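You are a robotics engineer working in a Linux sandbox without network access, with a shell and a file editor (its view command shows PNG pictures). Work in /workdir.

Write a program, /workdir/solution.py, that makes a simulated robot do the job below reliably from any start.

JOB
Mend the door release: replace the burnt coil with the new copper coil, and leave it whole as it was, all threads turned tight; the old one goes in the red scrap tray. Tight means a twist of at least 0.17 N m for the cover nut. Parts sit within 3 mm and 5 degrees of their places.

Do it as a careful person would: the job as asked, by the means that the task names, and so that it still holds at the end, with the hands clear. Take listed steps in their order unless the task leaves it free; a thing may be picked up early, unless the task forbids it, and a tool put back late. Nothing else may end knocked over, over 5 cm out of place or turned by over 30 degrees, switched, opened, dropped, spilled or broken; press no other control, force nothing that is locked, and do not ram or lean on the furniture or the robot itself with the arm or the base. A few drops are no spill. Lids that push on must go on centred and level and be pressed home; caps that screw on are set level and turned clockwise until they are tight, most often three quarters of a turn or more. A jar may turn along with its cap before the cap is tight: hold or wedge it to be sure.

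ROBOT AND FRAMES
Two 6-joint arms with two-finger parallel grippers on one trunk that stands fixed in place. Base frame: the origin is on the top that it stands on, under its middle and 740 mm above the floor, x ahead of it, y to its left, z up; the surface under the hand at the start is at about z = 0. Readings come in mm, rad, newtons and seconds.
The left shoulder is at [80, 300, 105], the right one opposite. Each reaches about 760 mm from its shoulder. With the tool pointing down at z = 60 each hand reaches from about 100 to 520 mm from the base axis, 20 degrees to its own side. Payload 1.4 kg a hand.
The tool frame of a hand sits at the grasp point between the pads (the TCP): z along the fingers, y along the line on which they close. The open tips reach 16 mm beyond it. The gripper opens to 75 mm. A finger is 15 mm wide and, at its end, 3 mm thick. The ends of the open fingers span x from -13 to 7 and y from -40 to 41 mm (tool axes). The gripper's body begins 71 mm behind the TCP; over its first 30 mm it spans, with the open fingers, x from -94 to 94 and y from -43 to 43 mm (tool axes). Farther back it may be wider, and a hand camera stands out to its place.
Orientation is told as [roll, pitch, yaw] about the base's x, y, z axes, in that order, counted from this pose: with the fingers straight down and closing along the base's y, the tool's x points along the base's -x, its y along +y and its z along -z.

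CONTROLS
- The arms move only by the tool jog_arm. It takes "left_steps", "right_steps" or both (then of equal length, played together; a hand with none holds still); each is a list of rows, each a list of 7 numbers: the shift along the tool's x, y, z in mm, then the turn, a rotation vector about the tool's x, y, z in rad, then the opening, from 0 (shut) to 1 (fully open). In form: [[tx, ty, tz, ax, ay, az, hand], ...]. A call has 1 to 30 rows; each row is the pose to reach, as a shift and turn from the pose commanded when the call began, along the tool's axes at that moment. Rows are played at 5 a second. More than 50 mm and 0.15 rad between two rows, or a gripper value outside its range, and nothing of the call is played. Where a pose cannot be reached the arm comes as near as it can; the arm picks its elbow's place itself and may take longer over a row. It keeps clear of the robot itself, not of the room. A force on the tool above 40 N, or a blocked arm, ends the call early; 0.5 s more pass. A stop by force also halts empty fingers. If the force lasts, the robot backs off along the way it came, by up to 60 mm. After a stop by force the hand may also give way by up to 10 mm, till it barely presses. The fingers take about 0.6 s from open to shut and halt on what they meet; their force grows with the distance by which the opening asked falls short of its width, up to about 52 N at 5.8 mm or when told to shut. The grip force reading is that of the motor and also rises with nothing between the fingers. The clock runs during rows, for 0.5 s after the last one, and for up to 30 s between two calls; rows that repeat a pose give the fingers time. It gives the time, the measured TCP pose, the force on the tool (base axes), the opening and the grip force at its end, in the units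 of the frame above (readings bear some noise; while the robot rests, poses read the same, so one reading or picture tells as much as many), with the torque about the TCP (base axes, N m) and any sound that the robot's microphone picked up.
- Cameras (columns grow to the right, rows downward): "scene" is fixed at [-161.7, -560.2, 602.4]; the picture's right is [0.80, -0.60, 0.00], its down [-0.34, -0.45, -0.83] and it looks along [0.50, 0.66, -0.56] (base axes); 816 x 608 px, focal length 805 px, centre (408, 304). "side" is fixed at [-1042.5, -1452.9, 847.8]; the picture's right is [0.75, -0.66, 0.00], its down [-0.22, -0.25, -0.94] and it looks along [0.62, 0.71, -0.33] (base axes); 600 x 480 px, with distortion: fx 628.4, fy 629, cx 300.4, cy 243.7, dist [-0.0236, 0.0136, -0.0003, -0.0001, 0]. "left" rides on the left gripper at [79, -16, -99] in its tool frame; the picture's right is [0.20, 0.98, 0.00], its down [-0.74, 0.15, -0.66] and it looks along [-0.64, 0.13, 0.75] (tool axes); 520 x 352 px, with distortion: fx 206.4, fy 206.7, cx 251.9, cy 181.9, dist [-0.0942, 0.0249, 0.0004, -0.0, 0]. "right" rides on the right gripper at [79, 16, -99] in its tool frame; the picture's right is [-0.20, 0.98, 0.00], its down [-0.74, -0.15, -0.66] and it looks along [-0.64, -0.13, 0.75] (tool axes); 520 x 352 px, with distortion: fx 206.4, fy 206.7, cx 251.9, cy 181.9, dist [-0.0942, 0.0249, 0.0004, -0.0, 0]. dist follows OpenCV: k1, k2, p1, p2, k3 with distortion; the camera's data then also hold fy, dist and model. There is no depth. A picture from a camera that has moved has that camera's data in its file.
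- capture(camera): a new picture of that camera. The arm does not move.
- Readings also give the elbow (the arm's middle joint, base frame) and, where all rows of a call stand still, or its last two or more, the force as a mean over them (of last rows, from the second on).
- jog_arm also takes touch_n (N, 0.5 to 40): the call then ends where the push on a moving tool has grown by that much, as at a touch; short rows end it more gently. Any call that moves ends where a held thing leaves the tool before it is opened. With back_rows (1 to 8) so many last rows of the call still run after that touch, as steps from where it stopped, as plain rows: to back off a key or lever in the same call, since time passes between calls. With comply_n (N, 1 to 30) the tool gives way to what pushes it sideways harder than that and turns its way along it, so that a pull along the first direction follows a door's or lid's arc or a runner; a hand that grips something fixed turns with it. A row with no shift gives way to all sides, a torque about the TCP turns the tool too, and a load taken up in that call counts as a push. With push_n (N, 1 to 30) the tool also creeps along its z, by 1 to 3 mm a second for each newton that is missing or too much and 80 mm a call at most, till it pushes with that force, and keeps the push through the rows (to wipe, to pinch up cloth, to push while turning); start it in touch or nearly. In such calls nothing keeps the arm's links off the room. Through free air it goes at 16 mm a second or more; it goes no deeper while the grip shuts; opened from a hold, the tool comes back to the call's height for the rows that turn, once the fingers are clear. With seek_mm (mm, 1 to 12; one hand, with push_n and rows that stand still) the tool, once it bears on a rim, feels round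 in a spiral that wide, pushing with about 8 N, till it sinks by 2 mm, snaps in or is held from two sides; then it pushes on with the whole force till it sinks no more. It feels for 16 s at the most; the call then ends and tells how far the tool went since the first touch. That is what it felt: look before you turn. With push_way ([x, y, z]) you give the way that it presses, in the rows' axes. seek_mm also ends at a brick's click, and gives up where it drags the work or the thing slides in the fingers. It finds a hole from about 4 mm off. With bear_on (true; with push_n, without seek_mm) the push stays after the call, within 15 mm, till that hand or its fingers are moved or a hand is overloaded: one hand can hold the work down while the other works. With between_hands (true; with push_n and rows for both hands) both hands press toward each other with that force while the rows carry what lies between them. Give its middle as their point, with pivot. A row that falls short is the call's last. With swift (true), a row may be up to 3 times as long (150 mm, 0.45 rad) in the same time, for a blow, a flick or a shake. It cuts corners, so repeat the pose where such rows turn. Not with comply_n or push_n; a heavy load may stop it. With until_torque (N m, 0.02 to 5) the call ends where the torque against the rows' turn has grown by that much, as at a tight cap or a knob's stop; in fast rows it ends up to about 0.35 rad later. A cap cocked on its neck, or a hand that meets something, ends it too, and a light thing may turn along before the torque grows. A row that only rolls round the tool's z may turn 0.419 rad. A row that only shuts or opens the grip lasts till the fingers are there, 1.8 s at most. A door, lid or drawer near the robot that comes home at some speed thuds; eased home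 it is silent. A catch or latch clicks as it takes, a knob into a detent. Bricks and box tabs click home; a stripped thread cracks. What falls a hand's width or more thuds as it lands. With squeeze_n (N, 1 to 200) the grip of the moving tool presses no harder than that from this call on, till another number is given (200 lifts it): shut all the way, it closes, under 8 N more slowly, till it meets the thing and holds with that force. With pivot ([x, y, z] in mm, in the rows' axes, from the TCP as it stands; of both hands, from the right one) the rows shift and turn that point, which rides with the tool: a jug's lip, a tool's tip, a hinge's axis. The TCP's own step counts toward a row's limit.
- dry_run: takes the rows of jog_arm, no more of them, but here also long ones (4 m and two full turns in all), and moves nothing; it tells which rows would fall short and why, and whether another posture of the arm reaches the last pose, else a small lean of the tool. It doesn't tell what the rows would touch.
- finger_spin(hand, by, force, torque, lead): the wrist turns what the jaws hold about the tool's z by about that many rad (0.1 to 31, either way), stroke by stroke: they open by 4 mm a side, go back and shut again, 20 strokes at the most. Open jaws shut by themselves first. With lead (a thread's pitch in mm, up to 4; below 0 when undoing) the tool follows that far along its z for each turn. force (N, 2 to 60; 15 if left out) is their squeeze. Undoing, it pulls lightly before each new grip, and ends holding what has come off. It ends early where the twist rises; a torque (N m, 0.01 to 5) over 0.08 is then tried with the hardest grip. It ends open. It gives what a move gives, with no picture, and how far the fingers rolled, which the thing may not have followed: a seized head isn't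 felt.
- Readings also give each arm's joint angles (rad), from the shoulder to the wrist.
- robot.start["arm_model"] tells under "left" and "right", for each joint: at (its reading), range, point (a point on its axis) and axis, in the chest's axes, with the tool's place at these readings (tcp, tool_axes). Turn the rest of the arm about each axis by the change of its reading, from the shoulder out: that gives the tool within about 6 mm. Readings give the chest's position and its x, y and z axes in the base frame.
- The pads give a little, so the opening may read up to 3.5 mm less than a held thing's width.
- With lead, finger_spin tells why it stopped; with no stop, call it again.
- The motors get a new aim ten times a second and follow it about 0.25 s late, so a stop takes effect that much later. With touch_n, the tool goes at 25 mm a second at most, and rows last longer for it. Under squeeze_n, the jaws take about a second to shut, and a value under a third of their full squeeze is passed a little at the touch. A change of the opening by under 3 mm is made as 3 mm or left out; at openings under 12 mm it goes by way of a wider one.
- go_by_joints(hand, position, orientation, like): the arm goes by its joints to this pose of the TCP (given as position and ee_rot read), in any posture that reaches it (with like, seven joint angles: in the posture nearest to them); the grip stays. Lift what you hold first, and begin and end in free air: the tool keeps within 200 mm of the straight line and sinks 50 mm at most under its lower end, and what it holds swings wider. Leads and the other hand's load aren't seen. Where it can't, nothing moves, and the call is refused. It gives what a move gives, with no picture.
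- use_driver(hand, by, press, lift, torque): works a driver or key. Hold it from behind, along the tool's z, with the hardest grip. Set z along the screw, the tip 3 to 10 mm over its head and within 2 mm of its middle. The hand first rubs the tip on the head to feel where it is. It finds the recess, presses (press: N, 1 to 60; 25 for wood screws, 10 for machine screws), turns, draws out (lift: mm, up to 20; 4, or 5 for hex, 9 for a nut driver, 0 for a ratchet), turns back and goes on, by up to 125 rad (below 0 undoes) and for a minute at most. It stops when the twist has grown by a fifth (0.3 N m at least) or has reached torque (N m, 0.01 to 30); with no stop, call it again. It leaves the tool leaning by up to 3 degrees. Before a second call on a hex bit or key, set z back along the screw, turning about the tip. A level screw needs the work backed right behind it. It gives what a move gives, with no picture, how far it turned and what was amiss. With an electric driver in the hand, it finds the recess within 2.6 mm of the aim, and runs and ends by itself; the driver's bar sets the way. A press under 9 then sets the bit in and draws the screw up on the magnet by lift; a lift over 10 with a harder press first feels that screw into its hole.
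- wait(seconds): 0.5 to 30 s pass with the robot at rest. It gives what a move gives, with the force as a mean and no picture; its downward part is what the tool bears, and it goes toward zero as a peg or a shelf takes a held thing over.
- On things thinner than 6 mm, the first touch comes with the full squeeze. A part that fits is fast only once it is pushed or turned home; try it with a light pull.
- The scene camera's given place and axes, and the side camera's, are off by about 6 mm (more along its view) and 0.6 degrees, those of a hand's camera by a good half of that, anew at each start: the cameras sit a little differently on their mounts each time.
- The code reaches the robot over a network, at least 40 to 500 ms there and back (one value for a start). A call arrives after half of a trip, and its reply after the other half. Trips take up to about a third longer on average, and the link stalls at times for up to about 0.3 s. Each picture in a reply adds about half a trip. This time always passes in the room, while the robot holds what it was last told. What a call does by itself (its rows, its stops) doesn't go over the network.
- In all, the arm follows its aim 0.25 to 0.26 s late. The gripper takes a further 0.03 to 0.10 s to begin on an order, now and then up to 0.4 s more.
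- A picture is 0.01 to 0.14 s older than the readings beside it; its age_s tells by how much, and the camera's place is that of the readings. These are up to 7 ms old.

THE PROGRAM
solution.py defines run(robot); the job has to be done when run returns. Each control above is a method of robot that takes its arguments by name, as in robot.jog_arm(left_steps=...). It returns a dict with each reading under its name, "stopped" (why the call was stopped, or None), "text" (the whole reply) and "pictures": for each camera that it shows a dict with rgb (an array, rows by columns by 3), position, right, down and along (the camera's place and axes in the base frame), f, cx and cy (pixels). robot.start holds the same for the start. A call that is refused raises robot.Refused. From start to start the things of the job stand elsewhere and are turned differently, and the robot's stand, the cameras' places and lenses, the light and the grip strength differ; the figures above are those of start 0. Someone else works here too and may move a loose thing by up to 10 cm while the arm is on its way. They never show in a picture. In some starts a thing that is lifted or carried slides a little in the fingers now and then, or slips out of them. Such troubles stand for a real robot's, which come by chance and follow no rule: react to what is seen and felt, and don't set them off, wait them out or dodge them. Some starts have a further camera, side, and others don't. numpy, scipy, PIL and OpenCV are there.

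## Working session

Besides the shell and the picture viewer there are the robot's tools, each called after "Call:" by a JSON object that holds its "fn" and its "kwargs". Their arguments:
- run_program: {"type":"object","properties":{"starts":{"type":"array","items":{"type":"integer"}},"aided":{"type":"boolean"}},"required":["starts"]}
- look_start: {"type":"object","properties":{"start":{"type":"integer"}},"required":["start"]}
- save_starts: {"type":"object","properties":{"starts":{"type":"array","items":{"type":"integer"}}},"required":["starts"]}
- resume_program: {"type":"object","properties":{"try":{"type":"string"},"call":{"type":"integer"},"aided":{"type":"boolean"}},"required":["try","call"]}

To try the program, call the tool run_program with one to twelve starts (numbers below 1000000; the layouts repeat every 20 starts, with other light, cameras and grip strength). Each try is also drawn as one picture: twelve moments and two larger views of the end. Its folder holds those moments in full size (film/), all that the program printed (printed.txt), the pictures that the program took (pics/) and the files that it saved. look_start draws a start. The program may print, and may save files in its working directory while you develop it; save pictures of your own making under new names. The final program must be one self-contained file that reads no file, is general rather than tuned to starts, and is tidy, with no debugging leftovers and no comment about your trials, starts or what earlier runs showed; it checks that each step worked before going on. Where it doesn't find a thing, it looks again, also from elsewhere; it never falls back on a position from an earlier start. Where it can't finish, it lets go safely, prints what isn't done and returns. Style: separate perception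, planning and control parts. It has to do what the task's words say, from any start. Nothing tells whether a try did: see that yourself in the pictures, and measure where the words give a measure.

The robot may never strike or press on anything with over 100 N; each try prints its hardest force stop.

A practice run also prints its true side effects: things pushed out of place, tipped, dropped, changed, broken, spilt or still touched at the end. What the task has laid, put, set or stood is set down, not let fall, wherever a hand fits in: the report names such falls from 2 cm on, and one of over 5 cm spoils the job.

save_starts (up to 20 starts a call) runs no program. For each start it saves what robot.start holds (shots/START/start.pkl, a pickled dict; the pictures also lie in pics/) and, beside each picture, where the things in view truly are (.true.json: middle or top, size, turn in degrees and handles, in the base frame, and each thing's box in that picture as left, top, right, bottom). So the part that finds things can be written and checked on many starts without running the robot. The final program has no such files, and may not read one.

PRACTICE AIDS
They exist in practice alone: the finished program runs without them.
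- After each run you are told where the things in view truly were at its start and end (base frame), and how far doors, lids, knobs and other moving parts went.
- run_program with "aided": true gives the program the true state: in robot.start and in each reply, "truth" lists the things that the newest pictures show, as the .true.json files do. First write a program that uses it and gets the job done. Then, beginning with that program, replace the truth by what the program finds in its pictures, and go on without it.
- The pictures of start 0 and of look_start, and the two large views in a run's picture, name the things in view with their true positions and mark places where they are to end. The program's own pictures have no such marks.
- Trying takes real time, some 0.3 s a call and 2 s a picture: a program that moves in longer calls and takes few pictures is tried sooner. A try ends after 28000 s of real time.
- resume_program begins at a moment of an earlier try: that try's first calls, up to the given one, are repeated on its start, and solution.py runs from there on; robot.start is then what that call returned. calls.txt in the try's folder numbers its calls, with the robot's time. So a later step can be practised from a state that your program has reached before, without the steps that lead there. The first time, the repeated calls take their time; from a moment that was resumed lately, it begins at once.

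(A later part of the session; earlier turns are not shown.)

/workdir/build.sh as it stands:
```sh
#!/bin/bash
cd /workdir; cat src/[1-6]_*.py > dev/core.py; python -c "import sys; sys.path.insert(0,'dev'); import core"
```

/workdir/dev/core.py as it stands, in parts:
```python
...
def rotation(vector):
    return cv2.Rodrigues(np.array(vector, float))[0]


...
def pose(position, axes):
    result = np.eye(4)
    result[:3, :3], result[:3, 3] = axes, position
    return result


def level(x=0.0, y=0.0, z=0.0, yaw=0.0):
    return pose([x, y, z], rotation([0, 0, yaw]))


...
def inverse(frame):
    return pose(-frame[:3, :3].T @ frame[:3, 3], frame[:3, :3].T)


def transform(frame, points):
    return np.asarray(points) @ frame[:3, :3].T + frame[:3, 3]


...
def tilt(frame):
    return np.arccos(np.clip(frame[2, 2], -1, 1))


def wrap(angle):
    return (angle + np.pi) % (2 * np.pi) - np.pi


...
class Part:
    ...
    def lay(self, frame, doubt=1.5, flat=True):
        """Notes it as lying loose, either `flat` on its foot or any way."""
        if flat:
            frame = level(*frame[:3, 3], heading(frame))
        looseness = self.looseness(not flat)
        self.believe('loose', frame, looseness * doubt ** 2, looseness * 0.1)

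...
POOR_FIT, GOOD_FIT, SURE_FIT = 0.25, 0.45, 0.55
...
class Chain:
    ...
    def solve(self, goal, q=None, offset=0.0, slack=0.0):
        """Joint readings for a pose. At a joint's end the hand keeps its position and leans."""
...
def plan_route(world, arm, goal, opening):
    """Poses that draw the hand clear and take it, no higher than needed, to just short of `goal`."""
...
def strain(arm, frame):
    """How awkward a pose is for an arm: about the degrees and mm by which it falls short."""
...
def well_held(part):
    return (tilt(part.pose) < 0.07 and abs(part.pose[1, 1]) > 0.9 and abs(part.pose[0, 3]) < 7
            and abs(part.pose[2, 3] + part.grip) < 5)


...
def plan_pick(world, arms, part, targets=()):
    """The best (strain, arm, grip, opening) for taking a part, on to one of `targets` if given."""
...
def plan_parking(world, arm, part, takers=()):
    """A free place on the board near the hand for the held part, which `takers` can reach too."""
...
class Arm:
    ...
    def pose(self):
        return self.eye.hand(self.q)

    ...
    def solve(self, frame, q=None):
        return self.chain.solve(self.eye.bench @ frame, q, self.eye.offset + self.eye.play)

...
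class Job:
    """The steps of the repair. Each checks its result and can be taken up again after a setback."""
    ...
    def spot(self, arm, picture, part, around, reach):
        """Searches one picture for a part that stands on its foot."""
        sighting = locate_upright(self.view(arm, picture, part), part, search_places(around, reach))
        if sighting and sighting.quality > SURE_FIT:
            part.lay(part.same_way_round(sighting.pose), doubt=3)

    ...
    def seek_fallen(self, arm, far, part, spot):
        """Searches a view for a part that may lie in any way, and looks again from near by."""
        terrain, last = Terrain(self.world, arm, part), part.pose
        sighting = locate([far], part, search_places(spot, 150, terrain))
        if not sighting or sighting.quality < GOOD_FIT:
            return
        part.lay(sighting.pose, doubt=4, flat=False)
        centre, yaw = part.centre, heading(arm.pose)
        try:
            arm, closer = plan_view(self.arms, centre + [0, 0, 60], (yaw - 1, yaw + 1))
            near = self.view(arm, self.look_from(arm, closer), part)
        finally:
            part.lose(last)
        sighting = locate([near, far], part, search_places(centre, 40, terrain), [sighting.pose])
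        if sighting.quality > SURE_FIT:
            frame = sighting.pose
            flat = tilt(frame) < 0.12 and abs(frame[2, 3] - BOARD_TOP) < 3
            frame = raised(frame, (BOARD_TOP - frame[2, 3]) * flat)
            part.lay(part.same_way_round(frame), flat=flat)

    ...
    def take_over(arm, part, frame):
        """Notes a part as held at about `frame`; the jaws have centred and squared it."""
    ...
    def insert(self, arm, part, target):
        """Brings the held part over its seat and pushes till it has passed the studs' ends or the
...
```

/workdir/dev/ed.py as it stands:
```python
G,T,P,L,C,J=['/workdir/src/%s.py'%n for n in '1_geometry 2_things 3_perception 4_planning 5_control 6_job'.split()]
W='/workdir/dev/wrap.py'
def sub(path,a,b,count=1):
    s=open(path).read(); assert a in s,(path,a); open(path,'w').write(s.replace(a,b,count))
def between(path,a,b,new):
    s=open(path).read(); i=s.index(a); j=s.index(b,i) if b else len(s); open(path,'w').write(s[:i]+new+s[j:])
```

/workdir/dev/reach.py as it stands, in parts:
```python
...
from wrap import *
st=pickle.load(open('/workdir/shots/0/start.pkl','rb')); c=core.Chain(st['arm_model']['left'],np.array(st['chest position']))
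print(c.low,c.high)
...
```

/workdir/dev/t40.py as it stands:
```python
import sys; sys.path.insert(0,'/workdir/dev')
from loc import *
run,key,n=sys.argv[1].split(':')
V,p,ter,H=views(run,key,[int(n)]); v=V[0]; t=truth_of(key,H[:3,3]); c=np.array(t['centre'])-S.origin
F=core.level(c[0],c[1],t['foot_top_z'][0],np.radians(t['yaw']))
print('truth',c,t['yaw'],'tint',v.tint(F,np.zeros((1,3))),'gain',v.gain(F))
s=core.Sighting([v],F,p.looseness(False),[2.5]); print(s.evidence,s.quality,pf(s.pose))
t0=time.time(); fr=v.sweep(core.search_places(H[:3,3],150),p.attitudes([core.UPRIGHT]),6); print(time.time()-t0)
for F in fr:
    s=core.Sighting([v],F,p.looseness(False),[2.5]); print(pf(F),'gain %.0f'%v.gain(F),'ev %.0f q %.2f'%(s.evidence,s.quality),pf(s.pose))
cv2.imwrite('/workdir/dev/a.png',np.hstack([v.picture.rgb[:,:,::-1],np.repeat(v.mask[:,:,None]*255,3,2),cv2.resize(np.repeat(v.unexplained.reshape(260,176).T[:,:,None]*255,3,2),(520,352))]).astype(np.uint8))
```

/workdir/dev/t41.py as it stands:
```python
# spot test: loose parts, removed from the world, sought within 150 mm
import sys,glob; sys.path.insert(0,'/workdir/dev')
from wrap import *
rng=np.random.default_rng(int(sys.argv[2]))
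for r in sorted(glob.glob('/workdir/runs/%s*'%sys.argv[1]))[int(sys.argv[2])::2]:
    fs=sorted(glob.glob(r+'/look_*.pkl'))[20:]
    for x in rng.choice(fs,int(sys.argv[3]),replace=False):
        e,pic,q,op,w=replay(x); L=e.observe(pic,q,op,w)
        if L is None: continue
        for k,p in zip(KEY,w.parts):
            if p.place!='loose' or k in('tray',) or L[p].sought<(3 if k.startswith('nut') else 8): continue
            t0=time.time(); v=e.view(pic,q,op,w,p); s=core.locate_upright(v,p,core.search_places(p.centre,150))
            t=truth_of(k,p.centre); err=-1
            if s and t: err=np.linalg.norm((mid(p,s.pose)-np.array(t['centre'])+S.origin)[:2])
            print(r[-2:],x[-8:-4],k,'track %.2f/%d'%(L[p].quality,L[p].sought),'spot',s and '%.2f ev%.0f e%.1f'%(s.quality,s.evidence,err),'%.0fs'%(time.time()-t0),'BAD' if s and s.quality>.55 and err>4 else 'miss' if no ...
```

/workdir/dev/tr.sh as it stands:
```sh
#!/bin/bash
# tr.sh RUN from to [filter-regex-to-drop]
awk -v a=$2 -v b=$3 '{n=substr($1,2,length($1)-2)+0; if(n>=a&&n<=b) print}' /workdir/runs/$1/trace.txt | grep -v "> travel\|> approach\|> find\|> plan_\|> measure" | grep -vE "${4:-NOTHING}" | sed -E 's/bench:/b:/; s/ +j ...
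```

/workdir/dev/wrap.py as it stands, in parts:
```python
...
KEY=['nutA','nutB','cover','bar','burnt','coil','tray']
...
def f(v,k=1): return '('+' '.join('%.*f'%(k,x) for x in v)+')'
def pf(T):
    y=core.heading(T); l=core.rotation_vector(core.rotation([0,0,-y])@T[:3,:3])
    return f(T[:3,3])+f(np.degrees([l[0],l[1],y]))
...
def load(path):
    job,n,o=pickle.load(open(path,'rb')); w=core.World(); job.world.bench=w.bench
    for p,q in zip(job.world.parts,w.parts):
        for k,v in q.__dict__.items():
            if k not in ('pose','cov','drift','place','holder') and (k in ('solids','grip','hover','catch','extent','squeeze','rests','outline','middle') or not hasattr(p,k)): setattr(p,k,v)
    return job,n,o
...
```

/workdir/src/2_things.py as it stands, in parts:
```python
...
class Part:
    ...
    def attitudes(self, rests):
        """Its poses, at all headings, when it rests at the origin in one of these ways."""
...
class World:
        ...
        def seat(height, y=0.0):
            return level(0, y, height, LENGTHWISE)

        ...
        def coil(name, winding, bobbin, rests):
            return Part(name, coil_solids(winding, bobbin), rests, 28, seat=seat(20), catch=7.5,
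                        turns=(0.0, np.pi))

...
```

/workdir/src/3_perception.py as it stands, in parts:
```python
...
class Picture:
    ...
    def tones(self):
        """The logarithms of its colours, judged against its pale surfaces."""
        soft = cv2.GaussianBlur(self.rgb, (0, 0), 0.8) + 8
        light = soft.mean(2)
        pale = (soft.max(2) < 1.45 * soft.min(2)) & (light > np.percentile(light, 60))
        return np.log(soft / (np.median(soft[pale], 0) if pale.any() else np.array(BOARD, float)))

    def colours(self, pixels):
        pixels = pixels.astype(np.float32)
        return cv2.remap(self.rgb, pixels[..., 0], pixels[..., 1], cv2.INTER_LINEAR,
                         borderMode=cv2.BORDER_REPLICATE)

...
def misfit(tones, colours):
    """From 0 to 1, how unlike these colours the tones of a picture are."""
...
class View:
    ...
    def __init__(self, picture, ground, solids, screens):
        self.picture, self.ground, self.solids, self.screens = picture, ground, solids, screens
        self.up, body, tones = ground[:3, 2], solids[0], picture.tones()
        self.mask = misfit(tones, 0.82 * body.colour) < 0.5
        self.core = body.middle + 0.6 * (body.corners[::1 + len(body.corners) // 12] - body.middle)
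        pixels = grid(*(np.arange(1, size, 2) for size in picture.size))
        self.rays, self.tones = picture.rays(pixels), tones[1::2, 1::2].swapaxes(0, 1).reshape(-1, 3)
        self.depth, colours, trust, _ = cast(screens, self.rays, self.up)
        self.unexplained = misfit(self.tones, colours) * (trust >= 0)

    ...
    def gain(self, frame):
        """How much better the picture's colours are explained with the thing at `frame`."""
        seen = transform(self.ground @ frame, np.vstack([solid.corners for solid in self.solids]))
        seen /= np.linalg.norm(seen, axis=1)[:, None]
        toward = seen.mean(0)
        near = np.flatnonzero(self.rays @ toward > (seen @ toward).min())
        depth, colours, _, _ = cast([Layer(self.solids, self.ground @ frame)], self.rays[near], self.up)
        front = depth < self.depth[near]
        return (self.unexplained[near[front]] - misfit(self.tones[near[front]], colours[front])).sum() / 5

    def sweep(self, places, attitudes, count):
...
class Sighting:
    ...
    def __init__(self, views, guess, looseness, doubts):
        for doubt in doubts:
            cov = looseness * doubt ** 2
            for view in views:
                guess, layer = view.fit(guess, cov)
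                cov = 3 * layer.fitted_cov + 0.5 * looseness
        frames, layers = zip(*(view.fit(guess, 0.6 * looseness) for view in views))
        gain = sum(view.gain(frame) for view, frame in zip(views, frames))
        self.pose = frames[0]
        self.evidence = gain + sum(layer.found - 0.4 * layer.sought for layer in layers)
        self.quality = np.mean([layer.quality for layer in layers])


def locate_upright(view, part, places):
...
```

View /workdir/dev/a.png

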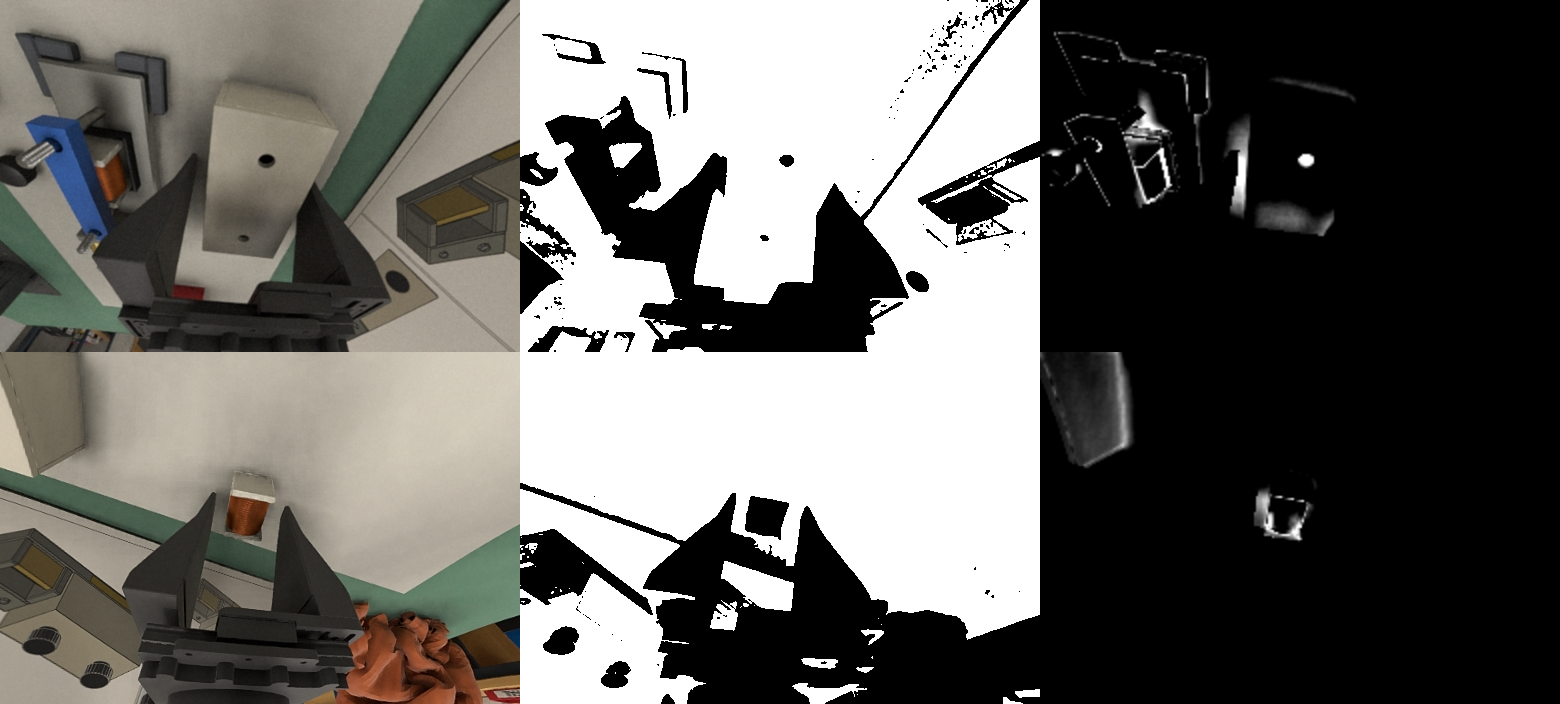

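```bash
cd /workdir; export OMP_NUM_THREADS=1; PYTHONPATH=dev python3 - <<'E'
from ed import *
sub(P,"""        return (self.unexplained[near[front]] - misfit(self.tones[near[front]], colours[front])).sum() / 5
""","""        near = near[front]
        return self.colour_weight * (self.unexplained[near] - misfit(self.tones[near], colours[front])).sum()
""")
sub(P,"""        self.mask = misfit(""","""        self.colour_weight = 0.02 if body.colour.min() > 150 else 0.2
        self.mask = misfit(""")
E
./build.sh; python3 dev/t40.py 024_start27:cover:282; (timeout 500 python3 dev/t41.py 024 0 8 > /tmp/a0 2>&1 &) ; timeout 500 python3 dev/t41.py 024 1 8 > /tmp/a1 2>&1; sleep 15; cat /tmp/a0 /tmp/a1 | awk '{k=$3; sub(/[AB]$/,"",k); n[k]++; if($NF=="BAD")b[k]++; if($NF=="miss")m[k]++} END{for(k in n) print k,n[k],"bad",b[k],"miss",m[k]}'; cat /tmp/a0 /tmp/a1 | grep -E 'BAD|miss|Error' | sort -k3,3 | head -70
```

```text
truth [94.  5. 29.] -90.0 tint [1.] gain 0.1759630464534603
33.20809834222544 0.8951676709539942 (95.5 4.7 8.0)(0.0 0.0 -90.0)
7.088686227798462
(96.0 4.0 8.0)(0.0 0.0 90.0) gain -0 ev 33 q 0.89 (95.5 4.7 8.0)(0.0 0.0 90.0)
(102.0 -62.0 8.0)(0.0 0.0 168.8) gain 3 ev 2 q 0.28 (101.9 -62.7 8.0)(0.0 0.0 168.9)
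(96.0 4.0 8.0)(0.0 0.0 90.0) gain -0 ev 33 q 0.89 (95.5 4.7 8.0)(0.0 0.0 90.0)
(96.0 70.0 8.0)(0.0 0.0 90.0) gain -0 ev 8 q 0.53 (95.6 68.8 8.0)(0.0 0.0 89.7)
(93.0 4.0 8.0)(0.0 0.0 84.4) gain 0 ev 33 q 0.89 (95.4 4.7 8.0)(0.0 0.0 89.9)
(99.0 70.0 8.0)(0.0 0.0 84.4) gain -0 ev 3 q 0.46 (98.2 68.7 8.0)(0.0 0.0 85.1)
nut 91 bad 1 miss 8
coil 5 bad  miss 2
cover 30 bad 1 miss 1
burnt 1 bad  miss 
bar 11 bad  miss 4
29 0254 bar track 0.43/16 spot None 0s miss
29 0256 bar track 0.41/16 spot None 0s miss
29 0258 bar track 0.42/16 spot None 0s miss
29 0278 bar track 0.50/16 spot None 0s miss
25 0112 coil track 0.06/76 spot 0.10 ev0 e319.5 1s miss
25 0171 coil track 0.14/61 spot 0.28 ev1 e318.5 1s miss
27 0227 cover track 0.80/13 spot 0.80 ev9 e40.3 2s BAD
36 0255 cover track 0.81/26 spot 0.45 ev9 e26.8 3s miss
21 0226 nutA track 0.63/5 spot 0.38 ev3 e155.2 0s miss
22 0279 nutA track 0.64/6 spot 0.24 ev-6 e53.3 0s miss
28 0271 nutA track 0.71/12 spot 0.46 ev3 e119.1 0s miss
30 0190 nutA track 0.65/6 spot 0.00 ev7 e128.8 0s miss
30 0317 nutA track 0.72/7 spot 0.64 ev3 e90.0 0s BAD
30 0404 nutA track 0.68/12 spot 0.44 ev1 e51.7 0s miss
30 0406 nutA track 0.73/11 spot 0.44 ev1 e51.8 0s miss
38 0248 nutA track 0.35/3 spot 0.00 ev-1 e149.8 0s miss
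36 0380 nutB track 0.60/7 spot 0.00 ev0 e125.9 0s miss
```

```bash
cd /workdir; export OMP_NUM_THREADS=1; sed -i 's/t=truth_of(key,H\[:3,3\])/t=truth_of(key,p.centre if p.pose is not None else H[:3,3])/; s/core.search_places(H\[:3,3\],150)/core.search_places(c,150)/' dev/t40.py; python3 dev/t40.py 024_start30:nutA:404; cp dev/a.png /tmp/1.png;  python3 dev/t40.py 024_start28:nutA:271; python3 -c "
import cv2,numpy as np
cv2.imwrite('/workdir/dev/a.png',np.vstack([cv2.imread('/tmp/1.png'),cv2.imread('/workdir/dev/a.png')]))"
```

```text
truth [  0. 101.  16.] 91.0 tint [0.] gain 20.06842476376665
24.16552850644424 0.5797336843913046 (-0.5 101.3 8.0)(0.0 0.0 91.0)
0.03677654266357422
(81.0 -23.0 8.0)(0.0 0.0 0.0) gain -1 ev -1 q 0.00 (81.0 -23.0 8.0)(0.0 0.0 0.0)
(24.0 55.0 8.0)(0.0 0.0 0.0) gain -4 ev 1 q 0.44 (21.0 53.8 8.0)(0.0 0.0 0.0)
(-24.0 61.0 8.0)(0.0 0.0 0.0) gain -10 ev -10 q 0.20 (-23.4 59.3 8.0)(0.0 0.0 0.0)
(-42.0 -23.0 8.0)(0.0 0.0 0.0) gain -17 ev -24 q 0.00 (-42.0 -23.0 8.0)(0.0 0.0 0.0)
(21.0 67.0 8.0)(0.0 0.0 0.0) gain -35 ev -37 q 0.18 (21.5 65.9 8.0)(0.0 0.0 0.0)
(-33.0 64.0 8.0)(0.0 0.0 0.0) gain -42 ev -48 q 0.03 (-32.3 62.9 8.0)(0.0 0.0 0.0)
truth [  0. 103.  16.] 94.0 tint [0.] gain 15.921615704588028
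25.675231145379495 0.7349014058950719 (-0.0 103.5 8.0)(0.0 0.0 94.0)
0.04484891891479492
(-6.0 -17.0 8.0)(0.0 0.0 0.0) gain 1 ev 3 q 0.46 (-6.4 -16.0 8.0)(0.0 0.0 0.0)
(84.0 -23.0 8.0)(0.0 0.0 0.0) gain 0 ev 0 q 0.00 (84.0 -23.0 8.0)(0.0 0.0 0.0)
(0.0 -26.0 8.0)(0.0 0.0 0.0) gain -0 ev -2 q 0.00 (0.2 -24.6 8.0)(0.0 0.0 0.0)
(12.0 16.0 8.0)(0.0 0.0 0.0) gain -1 ev -2 q 0.04 (12.2 16.0 8.0)(0.0 0.0 0.0)
(-57.0 -23.0 8.0)(0.0 0.0 0.0) gain -0 ev -1 q 0.00 (-57.0 -23.0 8.0)(0.0 0.0 0.0)
(9.0 19.0 8.0)(0.0 0.0 0.0) gain -2 ev -2 q 0.00 (9.0 19.0 8.0)(0.0 0.0 0.0)
```

View /workdir/dev/a.png

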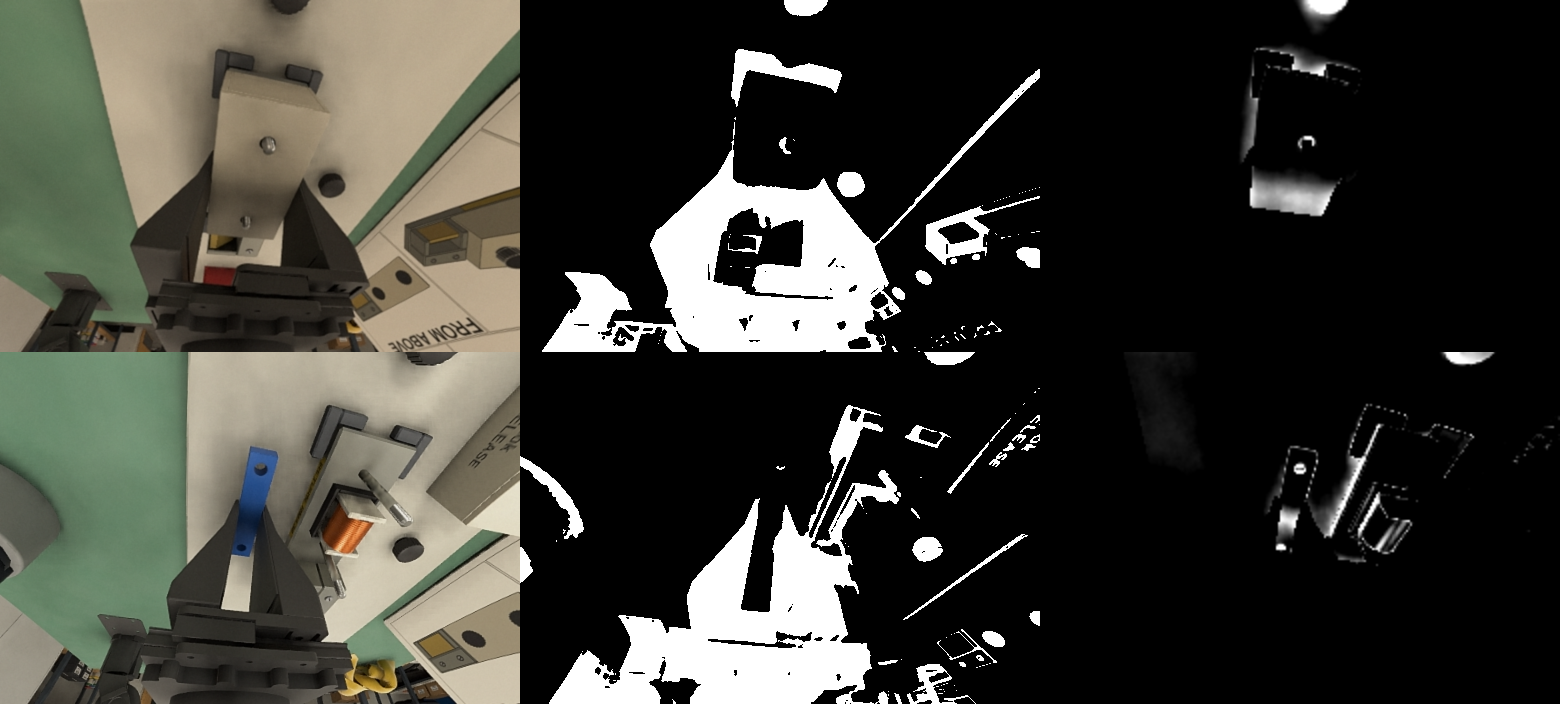

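```bash
cd /workdir; export OMP_NUM_THREADS=1; PYTHONPATH=dev python3 - <<'E'
from ed import *
sub(P,"""        self.quality = np.mean([layer.quality for layer in layers])
""","""        self.quality = np.mean([layer.quality for layer in layers])
        self.sure = self.quality > SURE_FIT and self.evidence > 10
""")
sub(J,"if sighting and sighting.quality > SURE_FIT:","if sighting and sighting.sure:")
sub(J,"if sighting.quality > SURE_FIT:","if sighting.sure:")
E
./build.sh; ls shots | head -30; cat > dev/t42.py <<'E'
import sys; sys.path.insert(0,'/workdir/dev')
from wrap import *
C=core
class R: start=pickle.load(open('/workdir/shots/0/start.pkl','rb'))
def mk(bx,by):
    j=C.Job(R); w=j.world
    for a in j.arms: a.eye.bench=C.level(bx,by); a.eye.bench_found=True
    w.tray.lay(C.level(20,-275,0,np.pi/2)); w.nuts[0].lay(C.level(0,102,8)); w.nuts[1].lay(C.level(75,-30,8)); w.cover.lay(C.level(-60,150,8,np.pi/2)); w.bar.lay(C.level(-70,-10,8,np.pi/2)); w.burnt.lay(C.level(20,-275,4)); w.coil.lay(C.level(40,250,8))
    return j,w
rng=np.random.default_rng(int(sys.argv[1]))
for key,rest in [('coil',C.ON_SIDE),('coil',C.ON_END),('coil',C.UPSIDE_DOWN),('nutA',C.ON_SIDE),('nutA',C.UPSIDE_DOWN),('bar',C.ON_SIDE),('cover',C.ON_SIDE),('burnt',C.ON_END)]:
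    bx,by=rng.choice([235,285,335]),rng.choice([-90,10,110]); j,w=mk(bx,by); p=w.parts[KEY.index(key)]
    att=p.attitudes([rest]); F=C.level(70 if key!='cover' else 95,rng.uniform(40,120),8)@att[rng.integers(len(att))]; p.lay(F,flat=False)
    print(key,rest,(bx,by),'at',f(p.centre,0),'up',f(p.pose[2,:3],2))
    for rnd in range(5):
        t0=time.time(); cost,arm,grip,op=C.plan_pick(w,j.arms,p,[p.seat@C.level(yaw=t) for t in p.turns]); t1=time.time()
        H=p.pose@grip; print('   pick',arm.side,'cost %.1f'%cost,pf(H),'open %.0f'%op,'tilt in hand %.0f'%np.degrees(C.tilt(grip)),'%.1fs'%(t1-t0),end=' ')
        route=C.plan_route(w,arm,H,op); arm.q=arm.solve(H); j.take_over(arm,p,C.inverse(arm.pose)@p.pose)
        if C.well_held(p): print('well held'); break
        T=C.plan_parking(w,arm,p,j.arms); Hp=T@C.inverse(p.pose); route=C.plan_route(w,arm,Hp,0); arm.held=None
        print('park',f(C.transform(T,p.middle),0),'tilt %.0f'%np.degrees(C.tilt(T)),'hand',pf(Hp),'strain %.1f'%C.strain(arm,Hp),'%.1fs'%(time.time()-t1))
        # tip to the nearest face
        u=T[2,:3].copy()
        if p.is_round: tgt=np.array([0,0,np.sign(u[2])]) if abs(u[2])>.6 else np.r_[u[:2],0]/np.linalg.norm(u[:2])
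        else: k=np.abs(u).argmax(); tgt=np.eye(3)[k]*np.sign(u[k])
        ax=np.cross(tgt,u); n=np.linalg.norm(ax); Rm=T[:3,:3]@(C.rotation(ax/n*np.arcsin(min(n,1))) if n>1e-6 else np.eye(3))
        c=C.transform(T,p.middle); c[2]=8+(np.abs(Rm)@p.extent)[2]/2; F=C.pose(c-Rm@p.middle,Rm); p.lay(F,flat=C.tilt(F)<.1); print('      now up',f(p.pose[2,:3],2))
E
python3 dev/t42.py 0
```

```text
0
1
10
11
12
13
14
15
16
17
18
19
2
3
4
5
6
7
8
9
coil (1.5707963267948966, 0, 0) (np.int64(335), np.int64(10)) at (70 62 21) up (0.00 1.00 0.00)
   pick left cost 13.0 (70.0 61.6 34.0)(0.0 0.0 -60.0) open 48 tilt in hand 90 0.1s park (84 67 27) tilt 38 hand (74.9 61.5 34.8)(51.6 -0.0 -60.0) strain 0.0 11.7s
      now up (0.00 0.00 1.00)
   pick left cost 0.1 (83.7 66.6 36.0)(0.0 0.0 -60.0) open 47 tilt in hand 0 0.1s well held
coil (0, 1.5707963267948966, 0) (np.int64(235), np.int64(-90)) at (70 105 26) up (-1.00 0.00 0.00)
   pick left cost 13.0 (70.0 105.1 39.1)(0.0 0.0 -72.0) open 48 tilt in hand 90 0.1s park (72 114 30) tilt 38 hand (62.3 110.9 38.0)(51.6 -0.0 -72.0) strain 0.0 12.2s
      now up (0.00 0.00 1.00)
   pick right cost 0.1 (72.0 114.0 36.0)(0.0 0.0 18.0) open 47 tilt in hand 0 0.0s well held
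coil (3.141592653589793, 0, 0) (np.int64(285), np.int64(110)) at (70 89 22) up (0.00 0.00 -1.00)
   pick left cost 24.7 (70.0 95.9 32.3)(0.0 -34.4 -90.0) open 57 tilt in hand 146 0.1s park (84 90 25) tilt 110 hand (83.7 82.8 35.4)(-0.0 35.5 -90.0) strain 0.1 0.1s
      now up (0.00 1.00 -0.00)
   pick left cost 10.5 (83.7 97.7 31.7)(0.0 34.4 90.0) open 57 tilt in hand 56 0.0s park (95 161 25) tilt 20 hand (95.4 153.9 35.8)(0.0 -35.5 90.0) strain 0.2 0.3s
      now up (-0.00 0.00 1.00)
   pick left cost 0.1 (95.4 161.4 36.0)(0.0 0.0 0.0) open 47 tilt in hand 0 0.1s well held
nutA (1.5707963267948966, 0, 0) (np.int64(335), np.int64(10)) at (70 115 20) up (0.00 1.00 0.00)
   pick left cost 12.8 (67.7 117.9 32.3)(0.0 -17.2 -54.0) open 45 tilt in hand 73 0.2s park (72 161 21) tilt 37 hand (70.8 154.0 31.5)(-0.0 35.5 -99.0) strain 0.1 1.0s
      now up (-0.00 0.00 1.00)
   pick left cost 0.1 (72.0 161.4 27.5)(0.0 0.0 -9.0) open 45 tilt in hand 0 0.3s well held
nutA (3.141592653589793, 0, 0) (np.int64(235), np.int64(110)) at (70 40 15) up (0.00 0.00 -1.00)
   pick left cost 25.7 (70.0 47.6 26.0)(0.0 34.4 90.0) open 45 tilt in hand 146 0.3s park (107 173 22) tilt 110 hand (107.1 165.7 32.2)(0.0 -35.5 90.0) strain 0.2 1.0s
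      now up (-1.00 -0.00 -0.00)
   pick left cost 10.6 (107.1 180.6 30.6)(0.0 -34.4 -90.0) open 45 tilt in hand 56 0.2s park (107 173 19) tilt 20 hand (107.1 165.7 29.5)(-0.0 35.5 -90.0) strain 0.1 0.1s
      now up (0.00 0.00 1.00)
   pick left cost 0.1 (107.1 173.3 27.5)(0.0 0.0 0.0) open 45 tilt in hand 0 0.3s well held
bar (1.5707963267948966, 0, 0) (np.int64(285), np.int64(110)) at (70 43 16) up (0.00 1.00 0.00)
   pick left cost 13.0 (70.0 42.7 29.0)(0.0 0.0 -81.8) open 30 tilt in hand 90 0.1s park (-92 31 17) tilt 38 hand (-81.5 32.5 24.6)(-51.6 -0.0 -81.8) strain 0.7 4.5s
      now up (0.00 0.00 1.00)
   pick left cost 0.1 (-91.6 31.1 26.5)(0.0 0.0 -81.8) open 37 tilt in hand 0 0.0s well held
cover (1.5707963267948966, 0, 0) (np.int64(335), np.int64(110)) at (95 109 35) up (0.00 1.00 0.00)
   pick left cost 13.1 (95.0 109.1 48.0)(0.0 0.0 64.9) open 63 tilt in hand 90 0.0s park (84 126 41) tilt 38 hand (74.1 122.4 49.3)(-51.6 -0.0 109.9) strain 4.2 0.4s
      now up (0.00 0.00 1.00)
   pick left cost 2.5 (83.7 125.9 40.0)(0.0 0.0 109.9) open 75 tilt in hand 0 0.0s well held
burnt (0, 1.5707963267948966, 0) (np.int64(235), np.int64(10)) at (70 64 26) up (-1.00 0.00 0.00)
   pick left cost 12.9 (66.2 64.0 38.6)(-0.0 -17.2 -0.0) open 47 tilt in hand 73 0.1s park (14 150 30) tilt 37 hand (21.1 149.6 40.4)(-0.0 35.5 -0.0) strain 0.4 0.6s
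      now up (0.00 0.00 1.00)
   pick left cost 1.1 (13.6 149.6 36.0)(0.0 0.0 -0.0) open 47 tilt in hand 0 0.0s well held
```

```bash
cd /workdir; cat > solution.py <<'E'
import sys; sys.path.insert(0,'/workdir/dev')
import wrap
def run(robot):
    k=int(abs(sum(robot.start['right_position']))*10)
    wrap.run(robot,drop=0.3,bias=2.5*(k%2))
E
cat dev/inc.sh dev/ts.sh
```

```text
#!/bin/bash
# inc.sh RUNPREFIX : list incidents
for r in /workdir/runs/$1*; do echo "== $(basename $r): $(grep CHECKPOINT $r/trace.txt | awk '{printf "%s@%s ",$4,$6}')"; grep -E "RAISED|LOOK FAILED|REFUSED|Traceback" $r/trace.txt | awk '{if($1!=p)print; p=$1}' | cut -c1-110; done
#!/bin/bash
F="run \(|> settle|> press|< measure|< .*RAISED.*XXXX|> recover|(left|right) [0-9]+  w [0-9.]+ F.*Mz -?[0-9.]+ $"; S='s/ (nutA|nutB|cover|bar|tray|coil|burnt):[0-9.]+\/[0-9]+( |$)/ /g; s/ (nutA|nutB|cover|bar|tray|coil|burnt):[0-9.]+\/[0-9]+( |$)/ /g; s/jump \([^)]*\)//'
W=400 /workdir/dev/tr.sh $1 $2 $3 "$F|${4:-NOTHING}" | sed -E "$S" | cut -c1-${C:-190}
```

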